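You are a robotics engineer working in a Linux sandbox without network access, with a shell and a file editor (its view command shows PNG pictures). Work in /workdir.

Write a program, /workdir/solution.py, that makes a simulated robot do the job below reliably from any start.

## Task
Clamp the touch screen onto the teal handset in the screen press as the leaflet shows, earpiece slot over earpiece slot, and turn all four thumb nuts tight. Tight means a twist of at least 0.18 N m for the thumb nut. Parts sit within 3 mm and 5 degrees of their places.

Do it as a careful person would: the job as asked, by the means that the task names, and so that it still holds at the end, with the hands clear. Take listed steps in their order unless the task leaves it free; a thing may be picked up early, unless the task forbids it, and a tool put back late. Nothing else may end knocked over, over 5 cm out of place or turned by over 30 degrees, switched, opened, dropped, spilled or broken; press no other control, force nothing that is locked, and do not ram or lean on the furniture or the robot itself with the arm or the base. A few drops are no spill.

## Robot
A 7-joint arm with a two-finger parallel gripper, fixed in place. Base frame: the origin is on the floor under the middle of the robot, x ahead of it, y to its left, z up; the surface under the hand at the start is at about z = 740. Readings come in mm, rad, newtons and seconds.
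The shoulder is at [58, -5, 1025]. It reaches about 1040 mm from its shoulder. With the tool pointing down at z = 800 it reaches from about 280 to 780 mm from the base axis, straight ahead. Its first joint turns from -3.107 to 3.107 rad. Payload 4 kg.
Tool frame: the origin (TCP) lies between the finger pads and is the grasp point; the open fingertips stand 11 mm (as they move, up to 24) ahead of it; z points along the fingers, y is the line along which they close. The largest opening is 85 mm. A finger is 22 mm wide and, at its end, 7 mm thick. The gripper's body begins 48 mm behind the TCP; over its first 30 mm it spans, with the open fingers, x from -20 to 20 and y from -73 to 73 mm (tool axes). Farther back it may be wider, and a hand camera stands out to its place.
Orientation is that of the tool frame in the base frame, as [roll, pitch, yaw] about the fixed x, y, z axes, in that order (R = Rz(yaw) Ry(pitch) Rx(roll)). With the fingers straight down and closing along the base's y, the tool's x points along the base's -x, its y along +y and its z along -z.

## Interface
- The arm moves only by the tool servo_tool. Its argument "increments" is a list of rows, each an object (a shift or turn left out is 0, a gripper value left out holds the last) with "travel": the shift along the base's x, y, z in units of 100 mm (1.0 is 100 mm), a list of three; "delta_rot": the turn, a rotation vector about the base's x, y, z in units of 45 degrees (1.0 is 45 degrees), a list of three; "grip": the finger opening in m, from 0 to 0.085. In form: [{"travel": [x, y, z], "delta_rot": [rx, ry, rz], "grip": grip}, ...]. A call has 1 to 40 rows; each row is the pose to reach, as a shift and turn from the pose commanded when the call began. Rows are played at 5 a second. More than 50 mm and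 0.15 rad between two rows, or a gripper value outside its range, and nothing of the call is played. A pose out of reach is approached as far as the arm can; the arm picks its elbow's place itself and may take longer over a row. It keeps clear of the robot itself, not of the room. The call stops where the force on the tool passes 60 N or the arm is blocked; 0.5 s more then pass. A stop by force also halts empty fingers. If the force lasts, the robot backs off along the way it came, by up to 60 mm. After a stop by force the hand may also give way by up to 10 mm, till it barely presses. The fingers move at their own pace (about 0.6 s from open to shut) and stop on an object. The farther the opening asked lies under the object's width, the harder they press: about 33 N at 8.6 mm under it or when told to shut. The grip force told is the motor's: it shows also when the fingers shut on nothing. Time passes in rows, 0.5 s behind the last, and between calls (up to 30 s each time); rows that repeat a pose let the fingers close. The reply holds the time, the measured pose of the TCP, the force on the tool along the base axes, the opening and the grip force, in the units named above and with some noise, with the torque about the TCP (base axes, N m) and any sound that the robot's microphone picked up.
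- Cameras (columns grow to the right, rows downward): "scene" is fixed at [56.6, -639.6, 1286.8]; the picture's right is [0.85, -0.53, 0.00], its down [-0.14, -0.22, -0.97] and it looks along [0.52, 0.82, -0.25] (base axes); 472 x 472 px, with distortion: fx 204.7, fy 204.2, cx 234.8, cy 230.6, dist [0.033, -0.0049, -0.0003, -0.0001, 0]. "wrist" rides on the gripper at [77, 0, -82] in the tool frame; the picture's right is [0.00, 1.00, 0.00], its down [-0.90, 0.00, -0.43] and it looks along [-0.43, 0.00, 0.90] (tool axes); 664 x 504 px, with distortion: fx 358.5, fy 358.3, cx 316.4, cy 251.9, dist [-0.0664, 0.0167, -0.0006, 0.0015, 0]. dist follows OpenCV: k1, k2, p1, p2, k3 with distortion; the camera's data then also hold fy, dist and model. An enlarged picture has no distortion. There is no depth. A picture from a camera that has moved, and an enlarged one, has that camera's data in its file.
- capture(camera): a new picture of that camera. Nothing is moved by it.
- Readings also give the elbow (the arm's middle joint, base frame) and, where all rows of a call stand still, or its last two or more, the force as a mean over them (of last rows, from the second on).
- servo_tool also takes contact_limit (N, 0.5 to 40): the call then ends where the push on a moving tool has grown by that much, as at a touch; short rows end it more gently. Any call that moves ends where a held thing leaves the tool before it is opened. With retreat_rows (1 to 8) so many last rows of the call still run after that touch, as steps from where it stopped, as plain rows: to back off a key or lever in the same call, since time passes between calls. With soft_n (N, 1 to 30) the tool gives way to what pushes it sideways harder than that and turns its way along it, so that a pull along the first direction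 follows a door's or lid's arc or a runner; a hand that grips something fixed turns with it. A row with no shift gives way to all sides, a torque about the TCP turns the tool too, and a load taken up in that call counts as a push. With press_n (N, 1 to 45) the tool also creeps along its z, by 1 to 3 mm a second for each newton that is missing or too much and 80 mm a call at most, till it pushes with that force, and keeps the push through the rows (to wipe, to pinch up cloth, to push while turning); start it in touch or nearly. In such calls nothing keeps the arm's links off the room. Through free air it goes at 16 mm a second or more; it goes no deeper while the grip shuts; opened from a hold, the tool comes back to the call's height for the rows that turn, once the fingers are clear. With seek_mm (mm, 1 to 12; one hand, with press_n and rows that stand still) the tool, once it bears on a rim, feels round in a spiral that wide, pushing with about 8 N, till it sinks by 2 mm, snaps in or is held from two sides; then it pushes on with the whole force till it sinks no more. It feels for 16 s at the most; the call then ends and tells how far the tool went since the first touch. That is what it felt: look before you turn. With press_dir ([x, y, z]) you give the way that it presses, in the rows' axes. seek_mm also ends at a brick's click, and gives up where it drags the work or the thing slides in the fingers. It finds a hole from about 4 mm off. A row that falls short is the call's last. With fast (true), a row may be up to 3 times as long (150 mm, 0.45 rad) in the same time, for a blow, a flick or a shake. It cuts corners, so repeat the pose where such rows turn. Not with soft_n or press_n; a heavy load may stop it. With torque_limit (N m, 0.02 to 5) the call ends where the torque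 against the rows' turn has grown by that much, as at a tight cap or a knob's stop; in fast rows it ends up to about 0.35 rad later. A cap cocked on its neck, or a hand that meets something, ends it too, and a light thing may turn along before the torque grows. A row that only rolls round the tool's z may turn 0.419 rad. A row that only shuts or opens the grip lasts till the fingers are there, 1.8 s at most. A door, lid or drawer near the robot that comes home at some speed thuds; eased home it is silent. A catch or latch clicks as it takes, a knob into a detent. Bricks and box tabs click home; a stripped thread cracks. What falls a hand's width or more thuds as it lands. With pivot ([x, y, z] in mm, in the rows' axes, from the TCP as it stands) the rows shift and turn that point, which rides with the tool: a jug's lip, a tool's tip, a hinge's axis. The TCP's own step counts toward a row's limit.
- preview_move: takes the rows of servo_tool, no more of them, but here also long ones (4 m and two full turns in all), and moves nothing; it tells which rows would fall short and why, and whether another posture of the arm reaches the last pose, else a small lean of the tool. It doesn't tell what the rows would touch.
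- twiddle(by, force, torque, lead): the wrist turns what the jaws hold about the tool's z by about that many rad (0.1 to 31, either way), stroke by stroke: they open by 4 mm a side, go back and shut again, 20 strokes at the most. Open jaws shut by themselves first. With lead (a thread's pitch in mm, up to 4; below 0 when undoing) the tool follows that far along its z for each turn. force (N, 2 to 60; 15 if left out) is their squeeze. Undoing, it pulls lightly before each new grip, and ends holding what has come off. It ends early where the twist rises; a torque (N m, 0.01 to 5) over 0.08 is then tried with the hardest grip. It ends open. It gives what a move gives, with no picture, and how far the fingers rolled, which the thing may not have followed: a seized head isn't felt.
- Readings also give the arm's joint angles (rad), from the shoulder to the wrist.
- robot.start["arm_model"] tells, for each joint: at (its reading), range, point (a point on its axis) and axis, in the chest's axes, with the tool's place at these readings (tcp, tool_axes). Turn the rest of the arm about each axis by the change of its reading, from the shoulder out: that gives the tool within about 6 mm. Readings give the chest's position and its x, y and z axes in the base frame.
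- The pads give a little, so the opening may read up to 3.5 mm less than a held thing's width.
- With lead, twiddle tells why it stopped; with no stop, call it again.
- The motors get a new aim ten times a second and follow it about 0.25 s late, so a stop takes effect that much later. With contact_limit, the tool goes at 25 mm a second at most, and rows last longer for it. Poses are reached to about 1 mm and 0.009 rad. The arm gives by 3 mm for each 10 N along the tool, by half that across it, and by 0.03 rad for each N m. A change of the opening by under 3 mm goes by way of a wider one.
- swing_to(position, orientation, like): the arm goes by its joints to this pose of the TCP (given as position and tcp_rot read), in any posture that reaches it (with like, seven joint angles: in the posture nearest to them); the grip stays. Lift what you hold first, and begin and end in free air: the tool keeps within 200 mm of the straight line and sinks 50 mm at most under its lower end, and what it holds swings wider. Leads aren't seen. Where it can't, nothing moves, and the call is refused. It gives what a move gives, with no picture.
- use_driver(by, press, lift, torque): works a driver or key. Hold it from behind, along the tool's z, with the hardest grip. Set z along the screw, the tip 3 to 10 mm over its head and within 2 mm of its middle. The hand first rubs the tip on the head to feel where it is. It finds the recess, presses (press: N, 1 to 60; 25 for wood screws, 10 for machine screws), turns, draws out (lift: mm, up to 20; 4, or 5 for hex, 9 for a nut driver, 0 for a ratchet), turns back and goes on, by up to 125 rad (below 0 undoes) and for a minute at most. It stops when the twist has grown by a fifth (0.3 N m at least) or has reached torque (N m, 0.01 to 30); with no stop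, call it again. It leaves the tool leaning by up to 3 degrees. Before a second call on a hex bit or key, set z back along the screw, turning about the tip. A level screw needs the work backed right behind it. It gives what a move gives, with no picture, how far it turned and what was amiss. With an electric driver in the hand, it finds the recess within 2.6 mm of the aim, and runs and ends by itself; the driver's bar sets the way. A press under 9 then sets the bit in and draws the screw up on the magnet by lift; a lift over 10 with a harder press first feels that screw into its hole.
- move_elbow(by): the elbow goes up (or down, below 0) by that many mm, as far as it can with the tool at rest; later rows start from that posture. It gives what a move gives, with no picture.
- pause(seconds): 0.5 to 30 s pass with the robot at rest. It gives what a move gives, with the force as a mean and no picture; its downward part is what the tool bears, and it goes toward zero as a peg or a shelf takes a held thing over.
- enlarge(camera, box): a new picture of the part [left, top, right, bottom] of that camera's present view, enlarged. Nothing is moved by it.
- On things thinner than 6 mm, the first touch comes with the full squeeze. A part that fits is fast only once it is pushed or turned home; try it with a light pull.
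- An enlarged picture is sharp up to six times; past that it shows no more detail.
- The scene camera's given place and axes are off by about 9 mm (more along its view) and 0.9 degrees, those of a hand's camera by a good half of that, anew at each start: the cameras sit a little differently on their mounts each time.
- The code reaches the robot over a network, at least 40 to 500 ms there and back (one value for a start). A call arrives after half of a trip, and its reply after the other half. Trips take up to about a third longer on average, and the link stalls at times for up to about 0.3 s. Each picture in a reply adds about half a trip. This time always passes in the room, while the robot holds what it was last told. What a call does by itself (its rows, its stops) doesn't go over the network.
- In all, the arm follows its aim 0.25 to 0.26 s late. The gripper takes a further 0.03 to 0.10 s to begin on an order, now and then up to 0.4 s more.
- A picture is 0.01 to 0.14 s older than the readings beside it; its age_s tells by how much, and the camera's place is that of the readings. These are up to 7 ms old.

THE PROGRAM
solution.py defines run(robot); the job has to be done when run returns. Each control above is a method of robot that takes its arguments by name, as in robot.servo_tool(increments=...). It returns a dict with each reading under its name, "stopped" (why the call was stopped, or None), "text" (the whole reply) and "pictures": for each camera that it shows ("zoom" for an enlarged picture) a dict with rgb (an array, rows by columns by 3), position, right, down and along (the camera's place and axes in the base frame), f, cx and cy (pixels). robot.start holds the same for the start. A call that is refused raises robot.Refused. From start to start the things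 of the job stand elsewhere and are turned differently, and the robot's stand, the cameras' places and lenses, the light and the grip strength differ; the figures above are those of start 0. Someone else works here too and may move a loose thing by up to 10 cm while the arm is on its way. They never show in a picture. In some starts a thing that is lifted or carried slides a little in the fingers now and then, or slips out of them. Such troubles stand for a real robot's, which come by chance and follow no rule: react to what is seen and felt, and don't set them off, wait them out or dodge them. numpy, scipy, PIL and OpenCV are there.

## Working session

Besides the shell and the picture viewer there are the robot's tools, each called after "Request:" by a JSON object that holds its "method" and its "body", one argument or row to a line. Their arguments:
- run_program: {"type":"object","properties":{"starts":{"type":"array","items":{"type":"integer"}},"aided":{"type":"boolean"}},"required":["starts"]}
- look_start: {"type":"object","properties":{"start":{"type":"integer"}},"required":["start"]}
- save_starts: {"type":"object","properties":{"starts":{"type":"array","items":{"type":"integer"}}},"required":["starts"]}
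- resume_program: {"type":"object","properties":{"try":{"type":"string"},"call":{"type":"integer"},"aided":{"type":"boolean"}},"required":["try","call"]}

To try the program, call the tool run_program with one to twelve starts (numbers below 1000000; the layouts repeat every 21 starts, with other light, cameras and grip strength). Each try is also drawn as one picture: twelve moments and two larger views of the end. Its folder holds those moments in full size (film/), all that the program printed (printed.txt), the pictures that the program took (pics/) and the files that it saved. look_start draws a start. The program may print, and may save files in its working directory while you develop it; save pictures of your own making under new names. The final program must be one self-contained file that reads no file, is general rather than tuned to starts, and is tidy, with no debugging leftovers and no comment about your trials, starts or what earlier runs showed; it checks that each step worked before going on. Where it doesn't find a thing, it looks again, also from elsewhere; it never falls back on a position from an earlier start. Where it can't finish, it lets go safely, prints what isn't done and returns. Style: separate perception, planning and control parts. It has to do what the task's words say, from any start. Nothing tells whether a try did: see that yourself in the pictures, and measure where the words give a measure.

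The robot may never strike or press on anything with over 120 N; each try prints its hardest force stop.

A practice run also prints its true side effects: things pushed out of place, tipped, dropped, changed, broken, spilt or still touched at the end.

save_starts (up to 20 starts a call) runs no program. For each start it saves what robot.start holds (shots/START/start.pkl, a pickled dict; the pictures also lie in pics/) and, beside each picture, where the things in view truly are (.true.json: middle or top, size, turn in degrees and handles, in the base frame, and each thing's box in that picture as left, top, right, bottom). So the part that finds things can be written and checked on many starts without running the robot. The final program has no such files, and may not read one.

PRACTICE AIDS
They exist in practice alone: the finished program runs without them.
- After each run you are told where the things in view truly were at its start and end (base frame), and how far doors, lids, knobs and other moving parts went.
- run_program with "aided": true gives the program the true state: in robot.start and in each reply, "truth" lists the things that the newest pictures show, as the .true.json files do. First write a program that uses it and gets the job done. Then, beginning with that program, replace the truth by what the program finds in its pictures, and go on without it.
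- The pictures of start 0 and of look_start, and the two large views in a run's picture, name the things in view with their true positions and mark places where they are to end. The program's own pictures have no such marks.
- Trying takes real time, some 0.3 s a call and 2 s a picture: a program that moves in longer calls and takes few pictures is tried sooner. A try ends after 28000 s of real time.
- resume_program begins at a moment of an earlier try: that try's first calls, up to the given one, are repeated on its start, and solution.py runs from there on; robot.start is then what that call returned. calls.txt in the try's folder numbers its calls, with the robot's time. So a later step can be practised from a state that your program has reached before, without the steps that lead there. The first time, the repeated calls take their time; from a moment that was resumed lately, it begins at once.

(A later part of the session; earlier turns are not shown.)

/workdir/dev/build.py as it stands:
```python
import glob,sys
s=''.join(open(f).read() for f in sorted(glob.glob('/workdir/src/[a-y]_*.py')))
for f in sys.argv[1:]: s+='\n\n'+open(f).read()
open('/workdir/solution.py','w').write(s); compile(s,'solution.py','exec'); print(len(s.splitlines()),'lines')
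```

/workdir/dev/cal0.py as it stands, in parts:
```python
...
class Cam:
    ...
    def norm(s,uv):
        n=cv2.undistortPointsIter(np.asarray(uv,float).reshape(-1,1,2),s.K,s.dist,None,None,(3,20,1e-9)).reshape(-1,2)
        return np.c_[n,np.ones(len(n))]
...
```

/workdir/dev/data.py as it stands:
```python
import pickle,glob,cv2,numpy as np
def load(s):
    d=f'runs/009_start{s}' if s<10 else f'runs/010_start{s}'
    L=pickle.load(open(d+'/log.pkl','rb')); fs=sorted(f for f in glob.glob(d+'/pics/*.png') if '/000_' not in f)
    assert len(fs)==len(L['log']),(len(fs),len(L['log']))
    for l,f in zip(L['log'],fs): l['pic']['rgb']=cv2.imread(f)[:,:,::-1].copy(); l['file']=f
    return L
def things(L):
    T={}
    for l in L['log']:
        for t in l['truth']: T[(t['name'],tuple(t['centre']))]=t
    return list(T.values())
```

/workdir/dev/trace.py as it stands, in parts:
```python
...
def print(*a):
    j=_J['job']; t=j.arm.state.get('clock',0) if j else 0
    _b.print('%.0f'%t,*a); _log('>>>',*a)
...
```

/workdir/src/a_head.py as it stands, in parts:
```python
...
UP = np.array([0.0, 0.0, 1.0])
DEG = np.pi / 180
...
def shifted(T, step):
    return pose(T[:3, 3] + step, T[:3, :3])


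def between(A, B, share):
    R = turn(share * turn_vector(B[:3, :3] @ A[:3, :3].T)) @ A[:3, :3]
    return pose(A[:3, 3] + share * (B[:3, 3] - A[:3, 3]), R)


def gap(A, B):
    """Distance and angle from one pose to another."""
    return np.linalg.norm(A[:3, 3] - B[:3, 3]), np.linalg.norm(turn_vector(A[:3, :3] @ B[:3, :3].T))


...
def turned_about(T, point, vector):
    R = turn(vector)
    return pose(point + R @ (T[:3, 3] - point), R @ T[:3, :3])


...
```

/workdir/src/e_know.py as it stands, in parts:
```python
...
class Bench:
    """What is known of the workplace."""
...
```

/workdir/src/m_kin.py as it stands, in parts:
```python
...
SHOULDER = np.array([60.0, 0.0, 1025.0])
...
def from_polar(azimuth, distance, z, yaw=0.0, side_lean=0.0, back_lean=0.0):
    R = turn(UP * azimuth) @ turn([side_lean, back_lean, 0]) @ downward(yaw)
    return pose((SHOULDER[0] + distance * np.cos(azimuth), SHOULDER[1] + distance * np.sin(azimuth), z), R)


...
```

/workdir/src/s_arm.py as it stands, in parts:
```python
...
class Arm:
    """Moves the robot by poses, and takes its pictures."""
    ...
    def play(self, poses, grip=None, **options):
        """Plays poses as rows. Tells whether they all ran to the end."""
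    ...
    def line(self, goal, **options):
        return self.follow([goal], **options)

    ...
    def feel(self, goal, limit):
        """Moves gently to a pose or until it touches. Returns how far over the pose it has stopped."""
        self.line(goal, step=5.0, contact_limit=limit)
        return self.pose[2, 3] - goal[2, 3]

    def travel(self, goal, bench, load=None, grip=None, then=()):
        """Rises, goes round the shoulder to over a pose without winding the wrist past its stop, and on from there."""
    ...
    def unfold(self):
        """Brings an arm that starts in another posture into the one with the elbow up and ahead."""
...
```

```bash
cd /workdir; grep -n "=== state\|keys\|cpu" runs/015_start2/trace.txt; tail -3 runs/015_start2/calls.txt; awk '/=== state.*the pad/{f=1} /=== state.*the plate/{f=0} f' runs/015_start2/trace.txt | cut -c1-230 | head -90
```

```text
3:keys capture ['stopped', 'text', 'taken', 'truth', 'pictures']
62:=== state 59 the mould on its pins
64:keys enlarge ['stopped', 'text', '1.56 times; it has an f, cx and cy of its own', 'truth', 'pictures']
104:=== state 87 the handset in the mould
140:=== state 110 the screen in the mould
174:=== state 131 the pad in the mould
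246:=== state 177 the pad in the mould
299:=== state 210 the plate in the mould
335:=== state 233 clamp bar 1
368:=== state 254 clamp bar 2
401:=== state 275 collar 1
436:=== state 298 collar 2
469:=== state 319 collar 3
504:=== state 342 collar 4
524:=== state 358 collar 4
559:=== state 381 nut 1
652:=== state 447 nut 2
691:=== state 474 nut 2
708:=== state 486 nut 2
726:=== state 499 nut 2
743:=== state 511 nut 2
760:=== state 523 nut 2
778:=== state 536 nut 2
796:=== state 549 nut 2
814:=== state 562 nut 2
830:=== state 573 nut 2
850:cpu 80.571219446
584 849.0 s servo_tool
585 850.0 s servo_tool
586 851.6 s servo_tool
=== state 131 the pad in the mould
 132  214.4 inspect/views_from/travel     r22 [271.06 610.71 865.09] y76 F [-1.2 -0.2 -0.3] Mz 0.0 w 85.1 gf 0.1  
 133 look #47 locate/inspect/views_from
 134  216.1 inspect/views_from/travel     r5 [153.37 636.87 864.45] y76 F [-0.4 -0.7  0.3] Mz -0.01 w 85.1 gf 0.1  
 135 look #48 locate/inspect/views_from
       examine pad at [228.68 691.15 753.12] yaw 126.1 tilt 0.1 moved [ 0.52 -0.19 -0.07] sup 0.73 lik 1.00
       grasp pad polar [ 76.31 711.7  773.16  49.83   4.58  -3.87] open 71 cost 0.2 held [-2.5 -0.  19.9  0.  -5.9  0. ]
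 136  219.8 pick/travel                   r12 [227.73 691.33 823.46] y126 F [-0.4 -0.7 -1.1] Mz 0.03 w 71.2 gf 0.1  
 137 look #49 pick
       fit pad pick moved [ 0.52  0.05  0.21 -0.01  0.07 -0.06] sup 0.80 n 164
 138  222.7 pick/feel                     r11 [228.91 692.03 773.63] y126 F [ 0.  -0.2 -0.2] Mz 0.03 w 71.2 gf 0.0  
 139  223.7 pick/settle                   r2 [228.11 692.42 773.04] y126 F [-0.4  0.4  0.3] Mz 0.05 w 71.2 gf 0.0  
 140  224.7 pick/settle                   r2 [228.51 691.22 773.14] y126 F [-0.7  0.4  0.2] Mz 0.0 w 71.2 gf 0.1  
 141  226.2 pick/grip                     r1 [228.51 690.92 773.03] y126 F [0.02 0.04 0.11] Mz -0.01 w 58.0 gf 41.9  
 142  229.8 line_up/carry/travel          r15 [387.31 456.23 867.53] y134 F [-0.2 -0.5 -1.4] Mz 0.01 w 58.0 gf 41.5  
 143  231.0 carry/travel/raise_elbow     move_elbow r0 [387.31 457.13 867.53] y134 F [ 0.3 -1.  -0.7] Mz -0.01 w 58.0 gf 41.6  
 144 look #50 insert/line_up/measure_load
       fit pad insert/line_up/measure_load moved [ 0.58 -0.28  1.6  -0.52 -3.93 -0.04] sup 0.70 n 145
       fit pad insert/line_up/measure_load moved [ 0.56 -0.25  1.59 -1.   -3.93 -0.05] sup 0.71 n 145
       fit pad insert/line_up/measure_load moved [ 0.51 -0.25  1.78 -1.01  4.66 -0.02] sup 0.71 n 145
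       fit pad insert/line_up/measure_load moved [  0.64  -0.26   1.4   -0.99 -12.52  -0.08] sup 0.71 n 145
 145 look #51 insert/line_up/track_press
       fit base insert/line_up/track_press moved [ 0.15 -0.38 -0.01  0.01 -0.    0.07] sup 0.58 n 195
       fit mould insert/line_up/track_press moved [ 0.17  0.08  0.   -0.    0.   -0.01] sup 0.63 n 130
 146  232.7 insert/line_up                r3 [388.67 456.78 806.9 ] y134 F [-0.3  0.1 -1.2] Mz -0.02 w 58.0 gf 42.1  
 147  233.7 insert/line_up/settle         r2 [387.37 457.78 807.9 ] y134 F [ 0.2  0.  -0.9] Mz 0.0 w 58.0 gf 41.9  
 148  234.6 insert/line_up/settle         r2 [388.37 457.77 806.41] y134 F [-0.1  0.4 -0.3] Mz 0.02 w 58.0 gf 41.9  
 149  235.6 insert/line_up/settle         r2 [387.67 457.58 807.2 ] y135 F [-0.3 -0.2 -0.3] Mz 0.01 w 58.0 gf 41.4  
       lined up: off [-0.24 -0.04 12.96] goal z 794.2 drop 2.0
 150  237.0 insert/feel                   r4 [388.58 457.88 799.1 ] y134 F [-0.6 -0.1 -0.4] Mz -0.01 w 58.0 gf 41.8 stopped in row 4: the force on the tool changed by as much as was asked; the commanded pose now lies on the ro 
 151  239.6 insert/draw_out/feel          r10 [388.48 457.98 841.4 ] y134 F [-0.2  0.2 -0.6] Mz -0.03 w 58.0 gf 41.2  
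 152  240.9 line_up/carry/travel          r4 [387.97 457.48 865.5 ] y134 F [-0.7  0.1 -0.4] Mz -0.03 w 58.0 gf 41.8  
 153 look #52 insert/line_up/measure_load
       fit pad insert/line_up/measure_load moved [-0.13  0.01 -0.05 -0.28 -0.02  0.02] sup 0.71 n 145
       fit pad insert/line_up/measure_load moved [-0.16  0.03 -0.06 -0.53 -0.03  0.02] sup 0.71 n 145
       fit pad insert/line_up/measure_load moved [-0.2   0.03  0.16 -0.54  8.57  0.1 ] sup 0.71 n 145
       fit pad insert/line_up/measure_load moved [-0.08  0.03 -0.27 -0.51 -8.62 -0.05] sup 0.71 n 145
 154 look #53 insert/line_up/track_press
       fit base insert/line_up/track_press moved [ 0.12  0.15 -0.01  0.01 -0.01 -0.03] sup 0.59 n 201
       fit mould insert/line_up/track_press moved [ 0.1  -0.11  0.   -0.    0.    0.16] sup 0.62 n 144
 155  242.7 insert/line_up                r3 [386.4  457.59 807.46] y135 F [-0.3 -1.  -0.2] Mz 0.04 w 58.0 gf 41.6  
 156  243.7 insert/line_up/settle         r2 [388.3  457.9  807.46] y134 F [ 0.4 -0.2 -0.3] Mz 0.04 w 58.0 gf 41.0  
 157  244.7 insert/line_up/settle         r2 [388.2  457.89 807.26] y134 F [ 0.  -1.   0.5] Mz 0.04 w 58.0 gf 42.2  
 158  245.8 insert/line_up/settle         r2 [387.6  457.19 807.95] y134 F [ 0.5  0.6 -0.8] Mz 0.0 w 58.0 gf 41.8  
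 159  246.7 insert/line_up/settle         r2 [386.9  457.19 807.26] y134 F [ 0.  -0.2 -0.4] Mz 0.01 w 58.0 gf 41.5  
       lined up: off [-0.8  -0.42 12.89] goal z 794.4 drop 2.1
 160  248.1 insert/feel                   r4 [387.9  457.79 799.36] y134 F [-0.1  0.2  0.3] Mz -0.02 w 58.0 gf 41.3 stopped in row 4: the force on the tool changed by as much as was asked; the commanded pose now lies on the ro 
 161  250.6 insert/draw_out/feel          r10 [387.6  457.89 842.06] y134 F [0.8 0.  0.1] Mz 0.01 w 58.0 gf 41.3  
 162  252.0 line_up/carry/travel          r4 [387.5  458.09 865.96] y134 F [-0.2  0.7  0.2] Mz 0.03 w 58.0 gf 41.7  
 163 look #54 insert/line_up/measure_load
       fit pad insert/line_up/measure_load moved [ 0.03  0.01  0.01 -0.14 -0.03  0.01] sup 0.71 n 145
       fit pad insert/line_up/measure_load moved [ 0.    0.02 -0.01 -0.26 -0.03  0.02] sup 0.71 n 145
       fit pad insert/line_up/measure_load moved [-0.04  0.02  0.21 -0.27  8.56  0.11] sup 0.71 n 145
       fit pad insert/line_up/measure_load moved [ 0.08  0.02 -0.21 -0.25 -8.62 -0.08] sup 0.71 n 145
 164 look #55 insert/line_up/track_press
       fit base insert/line_up/track_press moved [-0.02 -0.07 -0.01  0.01 -0.   -0.04] sup 0.59 n 200
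       fit mould insert/line_up/track_press moved [ 0.02 -0.03  0.   -0.    0.    0.2 ] sup 0.62 n 144
 165  253.7 insert/line_up                r3 [386.97 457.11 807.52] y134 F [-0.4  0.2 -0.3] Mz 0.02 w 58.0 gf 41.4  
 166  254.7 insert/line_up/settle         r2 [388.57 457.51 807.32] y134 F [0.3 0.5 0.2] Mz -0.01 w 58.0 gf 41.7  
 167  255.7 insert/line_up/settle         r2 [387.27 458.21 808.21] y135 F [ 0.6  0.5 -0.4] Mz -0.03 w 58.0 gf 41.5  
 168  256.6 insert/line_up/settle         r2 [387.57 457.31 806.82] y134 F [-0.9 -0.5 -0.7] Mz 0.0 w 58.0 gf 41.7  
 169  257.6 insert/line_up/settle         r2 [388.57 457.11 807.92] y134 F [0.  0.1 0.1] Mz -0.01 w 58.0 gf 42.0  
       lined up: off [ 0.75 -0.53 13.5 ] goal z 794.4 drop 2.2
 170  259.0 insert/feel                   r4 [387.37 458.01 798.02] y134 F [ 0.1  0.3 -0.7] Mz 0.01 w 58.0 gf 41.3 stopped in row 4: the force on the tool changed by as much as was asked; the commanded pose now lies on the ro 
 171  261.5 insert/draw_out/feel          r10 [387.67 458.21 842.12] y134 F [ 0.5  0.7 -0.6] Mz -0.01 w 58.0 gf 41.5  
>>> Setback: the pad doesn't go into its place.
 172  267.4 park/carry/travel             r24 [551.   227.73 865.92] y-20 F [ 0.9  0.2 -0.1] Mz -0.03 w 58.0 gf 41.6  
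 173  268.6 free_hand/park                r3 [550.9  228.13 793.42] y-20 F [-0.4  0.8 -0.8] Mz 0.01 w 58.0 gf 41.1  
 174  270.7 free_hand/park/feel           r9 [550.8  228.93 765.12] y-20 F [-1.1 -0.4  0.8] Mz -0.05 w 58.0 gf 41.6 stopped in row 8: the force on the tool changed by as much as was asked; the commanded pose now lies on the ro 
 175  271.7 park/release/grip             r1 [550.7  228.93 765.02] y-20 F [-0.17  0.04  0.36] Mz -0.02 w 67.0 gf 0.1  
 176  273.1 park/rise/travel              r4 [550.8  227.83 864.12] y-20 F [ 0.3 -0.3 -0.4] Mz 0.01 w 67.0 gf 0.2  
 177  273.8 free_hand/rise/travel         r1 [550.8  227.73 863.62] y-20 F [ 0.04  0.12 -0.07] Mz -0.03 w 67.0 gf 0.0  
=== state 177 the pad in the mould
 178  276.0 inspect/views_from/travel     r8 [550.92 162.5  865.31] y25 F [ 0.6 -0.6 -0.4] Mz -0.01 w 85.0 gf 0.0  
 179 look #56 locate/inspect/views_from
 180  277.9 inspect/views_from/travel     r5 [501.28 272.27 865.86] y25 F [-0.4  0.1  0.8] Mz 0.01 w 85.0 gf 0.1  
 181 look #57 locate/inspect/views_from
       examine pad at [549.12 228.24 745.25] yaw -20.0 tilt 0.4 moved [-0.92 -0.92 -0.05] sup 0.73 lik 1.00
       grasp pad polar [ 25.01 539.76 764.68 -44.98   0.     0.  ] open 71 cost 0.1 held [-0.02 -0.   19.42  0.   -0.32  0.  ]
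 182  281.2 pick/travel                   r10 [549.   228.95 814.08] y-20 F [-0.3 -0.6 -0.5] Mz -0.02 w 71.1 gf 0.1  
 183 look #58 pick
       fit pad pick moved [-0.27 -0.18  0.17  0.02 -0.01  0.03] sup 0.76 n 165
 184  284.4 pick/feel                     r12 [548.58 228.22 764.95] y-20 F [-0.4 -0.3  1.2] Mz -0.02 w 71.1 gf 0.1  
 185  285.3 pick/settle                   r2 [548.48 228.23 763.76] y-20 F [-0.2 -0.4  0.8] Mz -0.01 w 71.1 gf 0.1  
 186  286.3 pick/settle                   r2 [549.68 228.62 765.05] y-20 F [-0.4  0.   0.3] Mz 0.0 w 71.1 gf 0.1  
 187  287.8 pick/grip                     r1 [549.78 228.72 765.15] y-20 F [-0.14 -0.03  0.45] Mz 0.01 w 57.9 gf 42.3  
 188  293.4 line_up/carry/travel          r25 [389.6  457.39 866.65] y134 F [-0.4 -0.6 -0.2] Mz -0.04 w 57.9 gf 41.8  
 189 look #59 insert/line_up/measure_load
       fit pad insert/line_up/measure_load moved [ 0.   -0.19 -0.11  0.07  0.41 -0.07] sup 0.70 n 144
       fit pad insert/line_up/measure_load moved [-0.05 -0.2  -0.13  0.13  0.41 -0.08] sup 0.70 n 144
```

View /workdir/runs/015_start2/film.png

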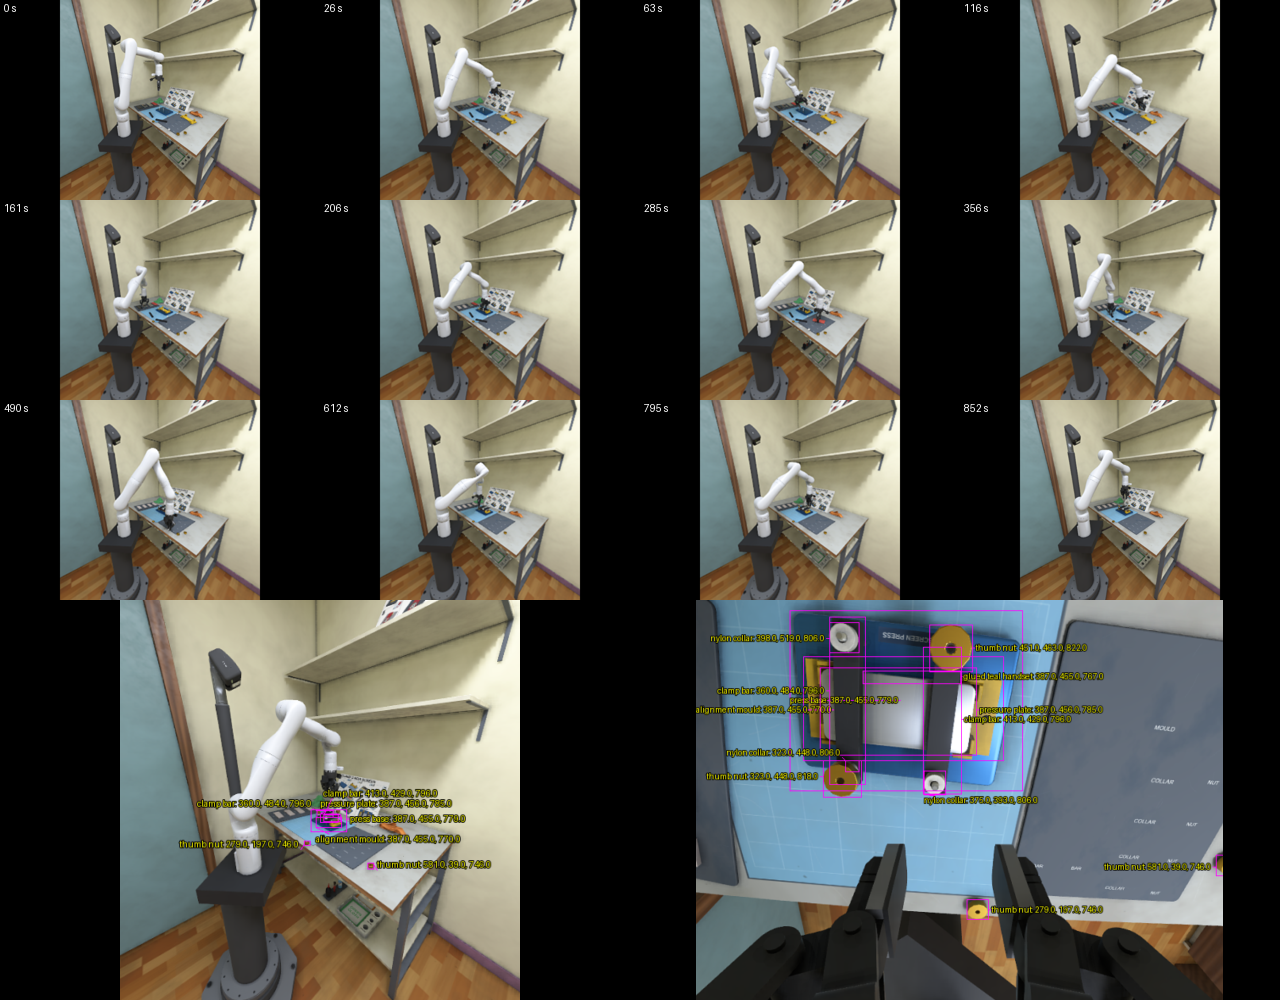

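```bash
cd /workdir && sed -i 's/(s\[.stopped.\] or ..)\[:110\]/("STOP "+s["stopped"][11:60] if s["stopped"] else "")/' dev/trace.py; F='s/stopped in row \([0-9]*\): the force on the tool changed.*/TOUCH \1/; s/insert\/line_up\///'; sed -n 268,298p runs/015_start2/trace.txt | sed "$F" | cut -c1-170; echo ...; grep -A1 "lined up" runs/015_start2/trace.txt | sed "$F" | grep -v '^--' | cut -c1-150;  sed -n 559,690p runs/015_start2/trace.txt | sed "$F" | cut -c1-150 | grep -v "fit \|look"
```

```text
       fit mould track_press moved [-0.07 -0.15  0.    0.    0.    0.07] sup 0.61 n 148
 191  295.1 insert/line_up                r3 [388.91 455.86 806.68] y135 F [ 0.6  0.4 -0.5] Mz 0.0 w 57.9 gf 42.2  
 192  296.1 settle         r2 [387.31 457.06 806.38] y134 F [ 0.1 -0.6 -0.4] Mz -0.01 w 57.9 gf 42.2  
 193  297.1 settle         r2 [388.41 457.36 807.08] y135 F [0.1 0.2 0.3] Mz 0.0 w 57.9 gf 41.7  
 194  298.1 settle         r2 [388.31 456.36 806.78] y134 F [-0.1  0.1  0.9] Mz -0.03 w 57.9 gf 41.4  
 195  299.1 settle         r2 [387.31 456.16 806.98] y135 F [-0.4  0.1 -0.8] Mz 0.0 w 57.9 gf 41.8  
       lined up: off [-0.74 -0.68 13.08] goal z 793.9 drop 0.0
 196  300.3 insert/feel                   r4 [388.01 457.16 800.38] y135 F [-1.2  1.1 -1. ] Mz 0.01 w 57.9 gf 42.3 TOUCH 3
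 197  302.9 insert/draw_out/feel          r10 [388.61 457.36 844.18] y135 F [ 0.5 -0.2 -0.2] Mz 0.01 w 57.9 gf 42.2  
 198  304.2 line_up/carry/travel          r4 [388.51 457.76 866.78] y134 F [-0.1  0.3  0.1] Mz 0.01 w 57.9 gf 41.7  
 199 look #61 measure_load
       fit pad measure_load moved [-0.01  0.05 -0.01  0.01  0.02 -0.03] sup 0.70 n 144
       fit pad measure_load moved [-0.06  0.05 -0.02  0.03  0.01 -0.03] sup 0.69 n 144
       fit pad measure_load moved [-0.35  0.05  0.07  0.03  8.6  -0.03] sup 0.69 n 144
       fit pad measure_load moved [ 0.25  0.05 -0.07  0.03 -8.58 -0.03] sup 0.69 n 144
 200 look #62 track_press
       fit base track_press moved [ 0.21 -0.08 -0.01  0.01 -0.01  0.  ] sup 0.60 n 207
       fit mould track_press moved [-0.17 -0.04  0.    0.    0.    0.01] sup 0.62 n 148
 201  306.0 insert/line_up                r3 [388.31 456.48 806.  ] y134 F [-0.1 -0.4 -0.5] Mz 0.0 w 57.9 gf 41.9  
 202  307.0 settle         r2 [387.51 457.38 807.61] y135 F [-0.4  0.4  0.4] Mz 0.03 w 57.9 gf 41.9  
 203  307.9 settle         r2 [387.61 457.48 806.3 ] y134 F [-0.4 -1.  -0.4] Mz 0.01 w 57.9 gf 42.2  
 204  308.9 settle         r2 [387.52 457.58 807.61] y135 F [-0.2 -0.2 -0.5] Mz -0.02 w 57.9 gf 42.1  
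 205  309.9 settle         r2 [387.81 456.58 807.5 ] y134 F [ 0.5 -0.7 -0.2] Mz 0.03 w 57.9 gf 41.9  
       lined up: off [-0.04 -0.6  13.61] goal z 793.9 drop 0.0
 206  311.3 insert/feel                   r4 [388.01 457.08 794.21] y135 F [0.4 0.3 0.5] Mz -0.04 w 57.9 gf 42.1 TOUCH 4
 207  312.3 insert/release/grip           r1 [388.01 457.08 794.11] y135 F [ 0.14  0.13 -0.25] Mz 0.0 w 66.9 gf 0.1  
 208  313.5 insert/rise/travel            r3 [387.21 456.58 863.9 ] y135 F [-0.1  0.4  0. ] Mz 0.01 w 66.9 gf 0.0  
 209 look #63 
       fit pad  moved [-0.71  0.11  0.11  0.27 -0.04  0.32] sup 0.72 n 158
>>> In place: the pad in the mould.
 210  314.4 free_hand/rise/travel         r1 [387.48 456.02 863.18] y135 F [ 0.06 -0.01 -0.01] Mz 0.0 w 66.9 gf 0.0  
...
       lined up: off [ 0.14 -0.63 10.49] goal z 779.8 drop 0.0
  83  144.6 insert/feel                   r4 [387.76 457.39 780.01] y135 F [-0.1  0.6  0.7] Mz -0.03 w 44.0 gf 41.8 TOUCH 4
       lined up: off [ 0.64  0.03 22.67] goal z 783.8 drop 0.6
 106  176.1 insert/feel                   r6 [387.06 457.6  784.09] y-46 F [-0.3 -0.6 -1.4] Mz 0.0 w 57.9 gf 41.8  
       lined up: off [ 0.    0.21 16.06] goal z 791.0 drop 2.9
 127  206.3 insert/feel                   r5 [388.36 456.35 790.92] y-46 F [-0.4  0.   0. ] Mz 0.01 w 58.0 gf 42.1  
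       lined up: off [-0.24 -0.04 12.96] goal z 794.2 drop 2.0
 150  237.0 insert/feel                   r4 [388.58 457.88 799.1 ] y134 F [-0.6 -0.1 -0.4] Mz -0.01 w 58.0 gf 41.8 TOUCH 4
       lined up: off [-0.8  -0.42 12.89] goal z 794.4 drop 2.1
 160  248.1 insert/feel                   r4 [387.9  457.79 799.36] y134 F [-0.1  0.2  0.3] Mz -0.02 w 58.0 gf 41.3 TOUCH 4
       lined up: off [ 0.75 -0.53 13.5 ] goal z 794.4 drop 2.2
 170  259.0 insert/feel                   r4 [387.37 458.01 798.02] y134 F [ 0.1  0.3 -0.7] Mz 0.01 w 58.0 gf 41.3 TOUCH 4
       lined up: off [-0.74 -0.68 13.08] goal z 793.9 drop 0.0
 196  300.3 insert/feel                   r4 [388.01 457.16 800.38] y135 F [-1.2  1.1 -1. ] Mz 0.01 w 57.9 gf 42.3 TOUCH 3
       lined up: off [-0.04 -0.6  13.61] goal z 793.9 drop 0.0
 206  311.3 insert/feel                   r4 [388.01 457.08 794.21] y135 F [0.4 0.3 0.5] Mz -0.04 w 57.9 gf 42.1 TOUCH 4
       lined up: off [0.11 0.31 6.25] goal z 800.6 drop 0.0
 229  338.7 insert/feel                   r3 [388.51 457.03 800.47] y135 F [-0.4  0.2 -2.5] Mz 0.0 w 58.3 gf 42.7  
       lined up: off [-0.03 -0.06 30.98] goal z 818.6 drop 0.0
 250  365.6 insert/feel                   r8 [360.16 484.62 819.78] y44 F [ 1.3  0.6 -1.2] Mz 0.0 w 20.3 gf 42.6 TOUCH 8
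       lined up: off [ 0.24  0.14 30.99] goal z 815.5 drop 0.0
 271  392.5 insert/feel                   r8 [413.93 429.31 816.79] y44 F [0.2 0.  0.4] Mz -0.04 w 20.0 gf 43.1 TOUCH 8
       lined up: off [ 0.3   0.08 19.04] goal z 827.5 drop 0.0
 294  419.1 insert/feel                   r6 [324.09 448.1  826.76] y59 F [-0.6  0.2  1.7] Mz 0.0 w 17.9 gf 32.7  
       lined up: off [-0.57  0.22 18.54] goal z 830.9 drop 0.0
 315  442.9 insert/feel                   r5 [452.35 465.46 831.89] y44 F [-1.1 -0.8  2.4] Mz 0.02 w 17.7 gf 27.5  
       lined up: off [ 0.62  0.52 19.02] goal z 828.8 drop 0.0
 338  471.8 insert/feel                   r6 [377.31 394.07 828.73] y59 F [-0.4 -0.2  2.5] Mz -0.01 w 16.9 gf 33.6  
       lined up: off [-0.03 -0.69 18.84] goal z 828.8 drop 0.0
 377  524.0 insert/feel                   r5 [398.11 520.02 829.06] y59 F [-0.1 -0.4  0.8] Mz 0.0 w 17.6 gf 29.7  
       lined up: off [ 0.29 -0.04 10.07] goal z 836.7 drop 0.0
 399  557.8 engage/feel                   r3 [324.71 447.88 841.87] y162 F [0.5 0.  0.5] Mz -0.01 w 28.0 gf 41.5 TOUCH 3
       lined up: off [0.32 1.   9.99] goal z 835.6 drop 0.0
 467  684.9 engage/feel                   r3 [450.49 465.94 841.14] y168 F [-0.8  0.5  4.9] Mz -0.03 w 26.1 gf 39.0  
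=== state 381 nut 1
 382  531.5 inspect/views_from/travel     r19 [487.26  76.05 867.01] y2 F [-0.3 -0.1  0.5] Mz 0.0 w 84.9 gf 0.1  
 384  533.2 inspect/views_from/travel     r5 [491.32 -43.91 864.58] y2 F [-0.1  0.6  1.2] Mz 0.0 w 84.9 gf 0.0  
       examine nut at [515.29  17.45 740.86] yaw -13.3 tilt 5.0 moved [ 0.14 -0.27  0.19] sup 0.70 lik 1.00
       grasp nut polar [  2.13 455.89 766.64 -60.43   0.     0.  ] open 40 cost 0.5 held [-0.57 -0.01 25.78  0.09 -5.04  0.  ]
 386  537.6 pick/travel                   r13 [515.94  16.73 815.03] y-58 F [ 0.4 -0.2 -0.2] Mz -0.02 w 40.3 gf 0.0  
 388  540.7 pick/feel                     r11 [514.92  17.49 767.98] y-58 F [ 0.8 -0.8  0.4] Mz -0.02 w 40.3 gf 0.0  
 389  541.6 pick/settle                   r2 [515.41  16.6  766.77] y-58 F [0.2 0.3 0. ] Mz 0.02 w 40.3 gf 0.0  
 390  543.1 pick/grip                     r1 [515.41  16.6  766.67] y-58 F [ 0.11 -0.17  0.13] Mz 0.0 w 28.0 gf 41.7  
 391  550.7 line_up/carry/travel          r35 [325.73 447.36 870.79] y162 F [ 0.5 -0.9  0.5] Mz 0.02 w 28.0 gf 42.5  
 392  552.1 carry/travel/raise_elbow     move_elbow r0 [325.83 447.26 871.09] y162 F [ 0.6 -0.6  0. ] Mz -0.01 w 28.0 gf 42.4  
 395  553.6 engage/line_up                r2 [324.11 447.28 846.47] y162 F [-0.5  0.3  0.1] Mz 0.0 w 28.0 gf 42.5  
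 396  554.5 engage/line_up/settle         r2 [323.61 448.48 846.27] y162 F [-0.4 -0.6 -0.8] Mz -0.02 w 28.0 gf 42.2  
 397  555.5 engage/line_up/settle         r2 [324.01 447.58 847.28] y162 F [-0.3  0.  -1.3] Mz -0.01 w 28.0 gf 41.8  
 398  556.5 engage/line_up/settle         r2 [324.11 447.68 846.77] y162 F [-1.1 -0.2 -1.4] Mz 0.03 w 28.0 gf 42.1  
       lined up: off [ 0.29 -0.04 10.07] goal z 836.7 drop 0.0
 399  557.8 engage/feel                   r3 [324.71 447.88 841.87] y162 F [0.5 0.  0.5] Mz -0.01 w 28.0 gf 41.5 TOUCH 3
 400  558.8 engage                        r2 [324.71 447.88 841.87] y162 F [-0.6  0.3  3.3] Mz -0.01 w 28.0 gf 41.9  
 401  565.6 engage/twist                  r31 [324.09 448.31 841.57] y-58 F [ 1.5 -1.1  5.3] Mz 0.01 w 28.0 gf 42.1  
       twist 3.83 of 3.83 True
 402  567.0 engage                        r4 [323.99 448.21 841.57] y-58 F [ 4.14  2.06 -5.84] Mz -0.04 w 28.0 gf 42.4  
 403  567.9 engage                        r2 [323.99 448.31 841.57] y-58 F [ 1.8 -1.7  0.5] Mz 0.02 w 28.0 gf 41.6  
       engaged at 75.56
>>> In place: nut 1.
 404  568.9 run_down/turn/grip            r1 [322.39 448.71 841.37] y-58 F [ 0.7  -0.46 -0.26] Mz 0.0 w 37.4 gf 0.1  
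 405  573.0 run_down/turn/twist           r12 [325.54 448.45 841.77] y177 F [-0.1  0.4  0.4] Mz -0.01 w 37.4 gf 0.1  
       twist -4.10 of -4.10 True
 406  574.0 run_down/turn                 r2 [322.94 447.95 841.83] y177 F [ 0.5  0.6 -0.5] Mz 0.0 w 37.4 gf 0.1  
 407  575.0 run_down/turn/settle          r2 [323.04 448.25 840.63] y177 F [-0.2  0.  -0.4] Mz 0.01 w 37.4 gf 0.0  
 408  575.9 run_down/turn/settle          r2 [323.04 448.25 840.83] y177 F [-1.1  0.7 -0.7] Mz 0.04 w 37.4 gf 0.1  
 409  577.4 run_down/turn/grip            r1 [323.04 448.05 840.83] y177 F [-0.26 -0.24  0.37] Mz 0.01 w 27.8 gf 42.4  
 410  581.3 run_down/turn/twist           r12 [324.79 447.01 840.23] y-58 F [2.7 0.2 0.5] Mz -0.03 w 27.8 gf 42.0  
       twist 4.10 of 4.10 True
 411  582.3 run_down/turn/grip            r1 [323.69 447.01 840.53] y-58 F [ 0.65 -0.17 -0.14] Mz 0.0 w 38.4 gf 0.1  
 412  586.2 run_down/turn/twist           r12 [323.44 447.35 840.13] y177 F [-0.5  0.5 -0.3] Mz 0.03 w 38.4 gf 0.1  
       twist -4.10 of -4.10 True
 413  587.2 run_down/turn/settle          r2 [322.44 448.35 840.63] y177 F [-0.5 -0.3 -0.2] Mz -0.02 w 38.4 gf 0.0  
 414  588.2 run_down/turn/settle          r2 [323.24 447.95 840.73] y177 F [ 0.5  0.6 -0.6] Mz -0.01 w 38.4 gf 0.1  
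 415  589.7 run_down/turn/grip            r1 [323.14 447.85 840.73] y177 F [-0.11 -0.29 -0.14] Mz 0.01 w 26.1 gf 25.0  
 416  593.6 run_down/turn/twist           r12 [324.49 447.51 840.03] y-58 F [ 2.2 -1.4 -0.2] Mz -0.03 w 26.1 gf 25.0  
       twist 4.11 of 4.10 True
 417  594.5 run_down/turn/grip            r1 [323.38 447.61 840.13] y-58 F [ 0.83 -0.19 -0.56] Mz 0.01 w 38.3 gf 0.0  
 418  598.4 run_down/turn/twist           r12 [324.04 447.75 839.93] y177 F [ 0.   1.3 -0.2] Mz 0.0 w 38.3 gf 0.1  
       twist -4.10 of -4.10 True
 419  599.4 run_down/turn/settle          r2 [322.34 447.85 840.03] y177 F [-0.4 -0.3  0.4] Mz -0.03 w 38.3 gf 0.0  
 420  600.4 run_down/turn/settle          r2 [323.34 447.65 839.73] y177 F [-0.6  0.5  0.1] Mz 0.01 w 38.3 gf 0.1  
 421  601.4 run_down/turn/grip            r1 [323.14 447.85 839.53] y177 F [-0.12  0.06 -0.07] Mz 0.0 w 27.2 gf 33.5  
 422  605.2 run_down/turn/twist           r12 [324.48 446.81 838.93] y-58 F [ 2.5 -4.1 -0.4] Mz -0.01 w 25.7 gf 25.0  
       twist 4.11 of 4.10 True
 423  606.2 run_down/turn/grip            r1 [323.38 448.51 838.83] y-58 F [ 0.17 -1.07 -0.58] Mz 0.01 w 38.1 gf 0.1  
 424  610.1 run_down/turn/twist           r12 [323.94 447.45 838.93] y177 F [ 0.7 -0.4 -0.3] Mz 0.02 w 38.1 gf 0.1  
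       twist -4.10 of -4.10 True
 425  611.1 run_down/turn/settle          r2 [322.64 448.55 838.83] y177 F [0.3 0.1 1. ] Mz -0.02 w 38.1 gf 0.1  
 426  612.1 run_down/turn/settle          r2 [322.64 447.65 839.63] y177 F [-0.2  0.6 -0.3] Mz -0.01 w 38.1 gf 0.1  
 427  613.0 run_down/turn/grip            r1 [322.54 447.95 839.73] y177 F [ 0.27  0.59 -0.09] Mz -0.01 w 27.0 gf 33.5  
 428  617.0 run_down/turn/twist           r12 [324.19 446.91 838.73] y-58 F [-1.  -2.8  0.1] Mz -0.03 w 26.0 gf 25.0  
       twist 4.10 of 4.10 True
 429  617.9 run_down/turn/grip            r1 [324.19 447.11 838.93] y-58 F [-0.31 -0.26  0.12] Mz 0.03 w 38.4 gf 0.0  
 430  621.8 run_down/turn/twist           r12 [322.34 447.25 838.53] y177 F [0.  0.2 0.6] Mz 0.01 w 38.4 gf 0.1  
       twist -4.10 of -4.10 True
 431  622.7 run_down/turn/settle          r2 [323.04 448.15 838.63] y177 F [0.5 0.5 0.2] Mz -0.02 w 38.4 gf 0.1  
 432  623.7 run_down/turn/grip            r1 [323.14 448.15 838.93] y177 F [-0.32  0.05  0.31] Mz -0.02 w 27.2 gf 33.5  
 433  627.6 run_down/turn/twist           r12 [323.38 447.51 837.93] y-58 F [ 0.4 -0.1  0. ] Mz -0.02 w 26.2 gf 24.8  
       twist 4.10 of 4.10 True
 434  628.6 run_down/turn/grip            r1 [323.69 447.61 838.13] y-58 F [-0.01 -0.1  -0.07] Mz 0.0 w 38.2 gf 0.0  
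 435  632.5 run_down/turn/twist           r12 [322.84 447.95 837.73] y177 F [-0.7 -0.6 -0.6] Mz 0.03 w 38.2 gf 0.0  
       twist -4.10 of -4.10 True
 436  633.5 run_down/turn/grip            r1 [324.04 447.45 838.43] y177 F [ 0.26 -0.7   1.13] Mz 0.03 w 27.2 gf 33.7  
 437  637.4 run_down/turn/twist           r12 [323.38 447.61 837.13] y-58 F [-1.6 -4.   0.3] Mz 0.02 w 26.2 gf 24.3  
       twist 4.11 of 4.10 True
 438  638.4 run_down/turn/grip            r1 [324.39 447.51 837.33] y-58 F [-0.59 -0.61 -0.18] Mz 0.03 w 38.4 gf 0.0  
 439  641.7 run_down/turn/twist           r10 [323.95 448.07 837.73] y138 F [ 0.1 -0.1  0.8] Mz -0.02 w 38.4 gf 0.1  
       twist -3.42 of -3.43 True
 440  642.6 run_down/turn/settle          r2 [322.45 448.17 836.63] y138 F [0.8 0.4 0.6] Mz 0.0 w 38.4 gf 0.0  
 441  643.6 run_down/turn/settle          r2 [323.45 447.17 837.53] y139 F [ 0.7  0.  -0.6] Mz 0.02 w 38.4 gf 0.1  
 442  645.1 run_down/turn/grip            r1 [323.15 447.07 837.63] y139 F [-0.22 -0.4   0.  ] Mz 0.01 w 28.0 gf 42.6  
 443  647.7 run_down/turn/twist           r8 [322.38 448.31 837.13] y-19 F [-1.1 -5.8  0.2] Mz -0.01 w 27.8 gf 42.6  
       twist 2.76 of 2.75 True
 444  649.5 run_down/let_go/grip          r1 [322.38 448.41 837.33] y-20 F [-0.16 -0.15 -0.1 ] Mz 0.0 w 37.6 gf 0.0  
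 445  650.5 let_go/rise/travel            r2 [323.18 448.82 869.13] y-19 F [ 0.7 -0.5 -0.7] Mz 0.0 w 37.6 gf 0.1  
 446  652.9 rise/travel/raise_elbow      move_elbow r0 [323.28 449.02 869.43] y-19 F [-0.5  0.2 -0.2] Mz 0.02 w 37.6 gf 0.1  
 447  653.7 free_hand/rise/travel         r1 [323.18 448.92 869.23] y-19 F [-0.22 -0.22 -0.13] Mz 0.01 w 37.6 gf 0.2  
=== state 447 nut 2
 448  656.9 inspect/views_from/travel     r13 [497.63 451.12 865.98] y40 F [-0.7  0.8 -0.3] Mz 0.02 w 84.8 gf 0.0  
 450  658.7 inspect/views_from/travel     r5 [576.17 357.79 864.16] y40 F [-0.7 -0.2 -1.1] Mz -0.01 w 84.8 gf 0.1  
       examine nut at [585.24 445.16 740.3 ] yaw 11.3 tilt 0.0 moved [-0.27 -0.89  0.83] sup 0.72 lik 1.00
       grasp nut polar [ 40.28 688.51 766.08 -59.03   0.     0.  ] open 40 cost 0.4 held [-0.   -0.   25.78  0.01 -0.    0.  ]
 452  663.9 pick/travel                   r15 [585.11 446.62 817.65] y-18 F [0.2 0.3 0. ] Mz 0.03 w 40.4 gf 0.0  
 454  667.2 pick/feel                     r12 [585.13 444.72 765.23] y-19 F [-0.1 -0.4  0.4] Mz 0.03 w 40.4 gf 0.1  
 455  668.1 pick/settle                   r2 [586.13 444.92 766.63] y-19 F [-0.4  0.1 -0.3] Mz 0.01 w 40.4 gf 0.0  
 456  669.1 pick/settle                   r2 [584.93 445.12 765.93] y-18 F [-0.6 -0.2 -0.3] Mz -0.01 w 40.4 gf 0.0  
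 457  670.6 pick/grip                     r1 [584.93 445.02 765.83] y-18 F [ 0.04 -0.06 -0.11] Mz 0.02 w 26.7 gf 42.6  
 458  677.2 line_up/carry/travel          r30 [451.43 466.6  870.63] y167 F [-0.1  0.1 -0.1] Mz -0.01 w 26.1 gf 39.0  
 459  678.4 carry/travel/raise_elbow     move_elbow r0 [451.03 466.7  870.13] y168 F [ 0.4  0.3 -0.1] Mz -0.06 w 26.1 gf 38.9  
 462  679.9 engage/line_up                r2 [450.09 466.04 845.34] y168 F [ 0.6 -0.6  0.1] Mz -0.01 w 26.1 gf 39.0  
 463  680.9 engage/line_up/settle         r2 [451.29 465.24 846.03] y168 F [-0.4  0.6 -0.3] Mz 0.01 w 26.1 gf 38.8  
 464  681.8 engage/line_up/settle         r2 [450.19 464.84 845.94] y168 F [-0.6  0.1  0.1] Mz -0.01 w 26.1 gf 39.0  
 465  682.8 engage/line_up/settle         r2 [450.09 464.94 845.74] y168 F [ 0.4  0.  -0.3] Mz -0.01 w 26.1 gf 38.7  
 466  683.8 engage/line_up/settle         r2 [450.89 466.34 845.63] y168 F [-0.3  0.8 -2.1] Mz 0.0 w 26.1 gf 38.8  
       lined up: off [0.32 1.   9.99] goal z 835.6 drop 0.0
 467  684.9 engage/feel                   r3 [450.49 465.94 841.14] y168 F [-0.8  0.5  4.9] Mz -0.03 w 26.1 gf 39.0  
 468  685.9 engage                        r2 [450.49 465.94 841.14] y168 F [-1.2  0.3  8.2] Mz 0.0 w 26.1 gf 39.4  
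 469  693.1 engage/twist                  r33 [450.25 465.57 840.64] y-67 F [-4.1 -0.4  7.5] Mz 0.04 w 26.1 gf 39.0  
       twist 4.10 of 4.10 True
 470  694.5 engage                        r4 [450.25 465.57 840.64] y-67 F [-1.84  1.56  0.49] Mz 0.02 w 26.1 gf 38.7  
 471  695.6 engage/draw_out/feel          r3 [450.45 464.87 840.64] y-68 F [ 0.1  3.6 -9.2] Mz -0.01 w 26.1 gf 38.7  
 472  697.0 draw_out/release/grip         r1 [450.55 464.87 840.74] y-68 F [-0.1   0.27  0.01] Mz -0.01 w 35.8 gf 0.1  
>>> Setback: a part is stuck in the press.
 473  698.0 free_hand/rise/travel         r2 [451.05 463.87 869.34] y-68 F [ 0.4  0.1 -0.5] Mz 0.0 w 35.8 gf 0.0  
 474  699.8 rise/travel/raise_elbow      move_elbow r0 [451.15 463.87 869.14] y-68 F [-1.  -0.8 -0.9] Mz 0.01 w 35.8 gf 0.0  
```

```bash
cd /workdir && cat dev/show.py; cat dev/lib.py | head -60
```

```text
from lib import *
SH={s.name:s for s in KIND.values()}
def runviews(d):
    M=pickle.load(open(d+'/views.pkl','rb')); fs=sorted((f for f in glob.glob(d+'/pics/*.png') if '/000_' not in f),key=lambda f:int(os.path.basename(f).split('_')[0])); V=[]
    fs=fs[-len(M):] if len(fs)>len(M) and os.environ.get('TAIL') else fs
    for m,f in zip(M,fs):
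        v=View(dict(rgb=cv2.imread(f)[:,:,::-1].copy(),f=m['focal'][0],fy=m['focal'][1],cx=m['centre'][0],cy=m['centre'][1],dist=m['dist'],position=m['reported'][:3,3],right=m['reported'][:3,0],down=m['reported'][:3,1],along=m['reported'][:3,2]),m['opening'],Rig(m['mount'],m['corr']))
        v.tag=m['tag']; v.items=[(SH[n],T) for n,T in m['items']]; v.file=f; V.append(v)
    return V
def fingers(im,v):
    for s in v.fingers:
        cv2.polylines(im,[cv2.convexHull(v.project(apply(v.tool,s.corners)).astype(np.int32))],True,(0,255,255),1)
    return im
if __name__=='__main__':
    V=runviews(sys.argv[1])
    if len(sys.argv)==2:
        print([(i,v.tag) for i,v in enumerate(V)])
    else:
        idx=eval(sys.argv[2]); nc=int(sys.argv[3]) if len(sys.argv)>3 else 3
        sheet([fingers(draw(V[i],V[i].items,txt=f'{i} {V[i].tag}'),V[i]) for i in idx],nc,'view/a.png',min(1,2.9/nc))
import sys,glob,pickle,time,os
sys.path.insert(0,'/workdir/dev')
from data import *
exec(''.join(open(f).read() for f in sorted(glob.glob('/workdir/src/[a-y]_*.py'))))
np.set_printoptions(suppress=True,precision=2,linewidth=170)
def tcp(r): return pose(r['position'],Rotation.from_euler('xyz',r['tcp_rot']).as_matrix())
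def views_of(L,corr=None):
    rig=Rig(inverse(tcp(L['start']))@reported_camera(L['start']['pictures']['wrist']))
    if corr is not None: rig.correction=corr
    V=[View(l['pic'],l['last']['width'],rig) for l in L['log']]
    for v,l in zip(V,L['log']): v.tag=l['tag']; v.thing=l.get('thing'); v.last=l['last']
    return rig,V
def vec(T): return np.r_[T[:3,3],turn_vector(T)*1000]
KIND={'press base':BASE,'alignment mould':MOULD,'glued teal handset':HANDSET,'touch screen':SCREEN,'silicone pad':PAD,'pressure plate':PLATE,'clamp bar':BAR,'nylon collar':COLLAR,'thumb nut':NUT}
def true_pose(t):
    sh=KIND[t['name']]; yaw=np.radians(t['yaw']+(90 if sh is BAR else 0))
    return flat_pose(t['centre'][0],t['centre'][1],np.mean(t['foot_top_z'])-t['size'][2]/2,yaw)
def draw(view,items,others=(),sc=1,txt=None):
    im=cv2.resize(view.rgb[:,:,::-1],None,fx=sc,fy=sc,interpolation=cv2.INTER_CUBIC)
    for sh,T in items:
        p,_,w=visible_edges(sh,T,view,others)
        for u in (view.project(apply(T,p))+.5)*sc-.5: cv2.circle(im,tuple(int(round(c*16)) for c in u),16,(255,0,255),-1,cv2.LINE_AA,4)
    if txt: cv2.putText(im,txt,(5,22),0,0.7,(0,255,0),2)
    return im
def sheet(ims,nc,out,sc=1):
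    ims=[cv2.resize(i,None,fx=sc,fy=sc,interpolation=cv2.INTER_AREA) for i in ims]
    while len(ims)%nc: ims.append(np.zeros_like(ims[0]))
    cv2.imwrite(out,np.vstack([np.hstack(ims[i:i+nc]) for i in range(0,len(ims),nc)]))
def loaded(s):
    L=load(s); rig,V=views_of(L,pickle.load(open(f'dev/cal/{s}_all.pkl','rb'))); return L,rig,V
```

```bash
cd /workdir && cat > dev/x4.py <<'E'
def run(robot):
    np.set_printoptions(suppress=True,precision=2)
    arm=Arm(robot); bench=Bench(table=740.0); arm.unfold()
    rng=np.random.default_rng(1); R={}
    out=open('x4.txt','w')
    for k in range(10):
        goal=from_polar(rng.uniform(10,70)*DEG,rng.uniform(520,690),880,rng.uniform(-100,100)*DEG)
        for mode in ('settle1','settle.5','staged1','staged.6','none'):
            arm.travel(turned_about(shifted(goal,UP*60),SHOULDER,UP*rng.choice([-.08,.08])),bench)
            arm.travel(shifted(goal,UP*60),bench); arm.aim=arm.pose
            log=[]
            if mode.startswith('settle') or mode=='none':
                arm.line(goal)
                for i in range(0 if mode=='none' else 5):
                    e=(arm.pose-goal)[:3,3]; log.append(e)
                    if np.linalg.norm(e[:2])<0.35: break
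                    arm.aim=arm.pose; arm.play([between(arm.aim,goal,float(mode[6:]))]*2)
            else:
                g=float(mode[6:])
                arm.line(shifted(goal,UP*16)); last=16
                for h in (12,8,4,0):
                    e=(arm.pose-shifted(goal,UP*last))[:3,3]; log.append(e)
                    arm.aim=between(arm.aim,arm.pose,g); arm.play([shifted(goal,UP*h)]); last=h
            e0=(arm.pose-goal)[:3,3]; arm.aim=goal.copy()
            arm.feel(shifted(goal,-UP*5),4)
            e1=(arm.pose-shifted(goal,-UP*5))[:3,3]
            arm.feel(shifted(goal,-UP*15),4)
            e2=(arm.pose-shifted(goal,-UP*15))[:3,3]; a=gap(arm.pose,goal)[1]/DEG
            print(k,mode,np.array(log).ravel(),'|',e0,e1,e2,'%.2f'%a,file=out,flush=True)
            R.setdefault(mode,[]).append([np.linalg.norm(e[:2]) for e in (e0,e1,e2)]+[a])
    for m,v in R.items(): print(m,np.sqrt(np.mean(np.square(v),axis=0)),np.max(v,axis=0))
E
python3 dev/build.py dev/x4.py
```

```text
1855 lines
```

Request:
{"method": "run_program", "body": {
  "starts": [2],
  "aided": true
}}

```text
start 2: the program ran to its end; ended at 456 s after 395 calls; force stops 0; side effects: none; picture: runs/016_start2/film.png
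truly, at the start (base frame, mm): press base middle [388.0, 457.0, 779.0], turned 134.0 degrees; alignment mould middle [656.0, 269.0, 759.0], turned 123.0 degrees; glued teal handset middle [95.0, 594.0, 756.0], turned -54.0 degrees; touch screen middle [28.0, 545.0, 754.0], turned -54.0 degrees; silicone pad middle [229.0, 692.0, 756.0], turned -54.0 degrees; pressure plate middle [162.0, 643.0, 758.0], turned -54.0 degrees; clamp bar middle [230.0, 347.0, 746.0], turned 27.0 degrees; clamp bar middle [362.0, 215.0, 751.0], turned 73.0 degrees; nylon collar middle [360.0, 115.0, 744.0], turned 77.0 degrees; nylon collar middle [441.0, 71.0, 748.0], turned 15.0 degrees; nylon collar middle [431.0, 318.0, 744.0], turned -134.0 degrees; nylon collar middle [552.0, 390.0, 749.0], turned 121.0 degrees; thumb nut middle [279.0, 197.0, 746.0], turned -133.0 degrees; thumb nut middle [516.0, 17.0, 747.0], turned 167.0 degrees; thumb nut middle [586.0, 446.0, 746.0], turned 11.0 degrees; thumb nut middle [581.0, 39.0, 746.0], turned -29.0 degrees
truly, at the end (base frame, mm): press base middle [388.0, 457.0, 779.0], turned 134.0 degrees; alignment mould middle [656.0, 269.0, 759.0], turned 123.0 degrees; glued teal handset middle [95.0, 594.0, 756.0], turned -54.0 degrees; touch screen middle [28.0, 545.0, 754.0], turned -54.0 degrees; silicone pad middle [229.0, 692.0, 756.0], turned -54.0 degrees; pressure plate middle [162.0, 643.0, 758.0], turned -54.0 degrees; clamp bar middle [230.0, 347.0, 746.0], turned 27.0 degrees; clamp bar middle [362.0, 215.0, 751.0], turned 73.0 degrees; nylon collar middle [441.0, 71.0, 748.0], turned 15.0 degrees; nylon collar middle [431.0, 318.0, 744.0], turned -134.0 degrees; nylon collar middle [552.0, 390.0, 749.0], turned 121.0 degrees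; thumb nut middle [279.0, 197.0, 746.0], turned -133.0 degrees; thumb nut middle [516.0, 17.0, 747.0], turned 167.0 degrees; thumb nut middle [586.0, 446.0, 746.0], turned 11.0 degrees; thumb nut middle [581.0, 39.0, 746.0], turned -29.0 degrees; leaflet middle [592.0, 640.0, 873.0], turned -45.0 degrees
settle1 [0.33 0.45 0.77 0.33] [0.57 0.7  1.29 0.45]
settle.5 [0.49 0.32 0.39 0.35] [0.74 0.48 0.56 0.6 ]
staged1 [0.45 0.65 0.58 0.32] [0.79 0.82 1.36 0.5 ]
staged.6 [0.61 0.52 0.53 0.31] [1.02 0.92 0.92 0.46]
none [0.97 0.94 0.75 0.23] [1.45 1.44 1.4  0.34]
```

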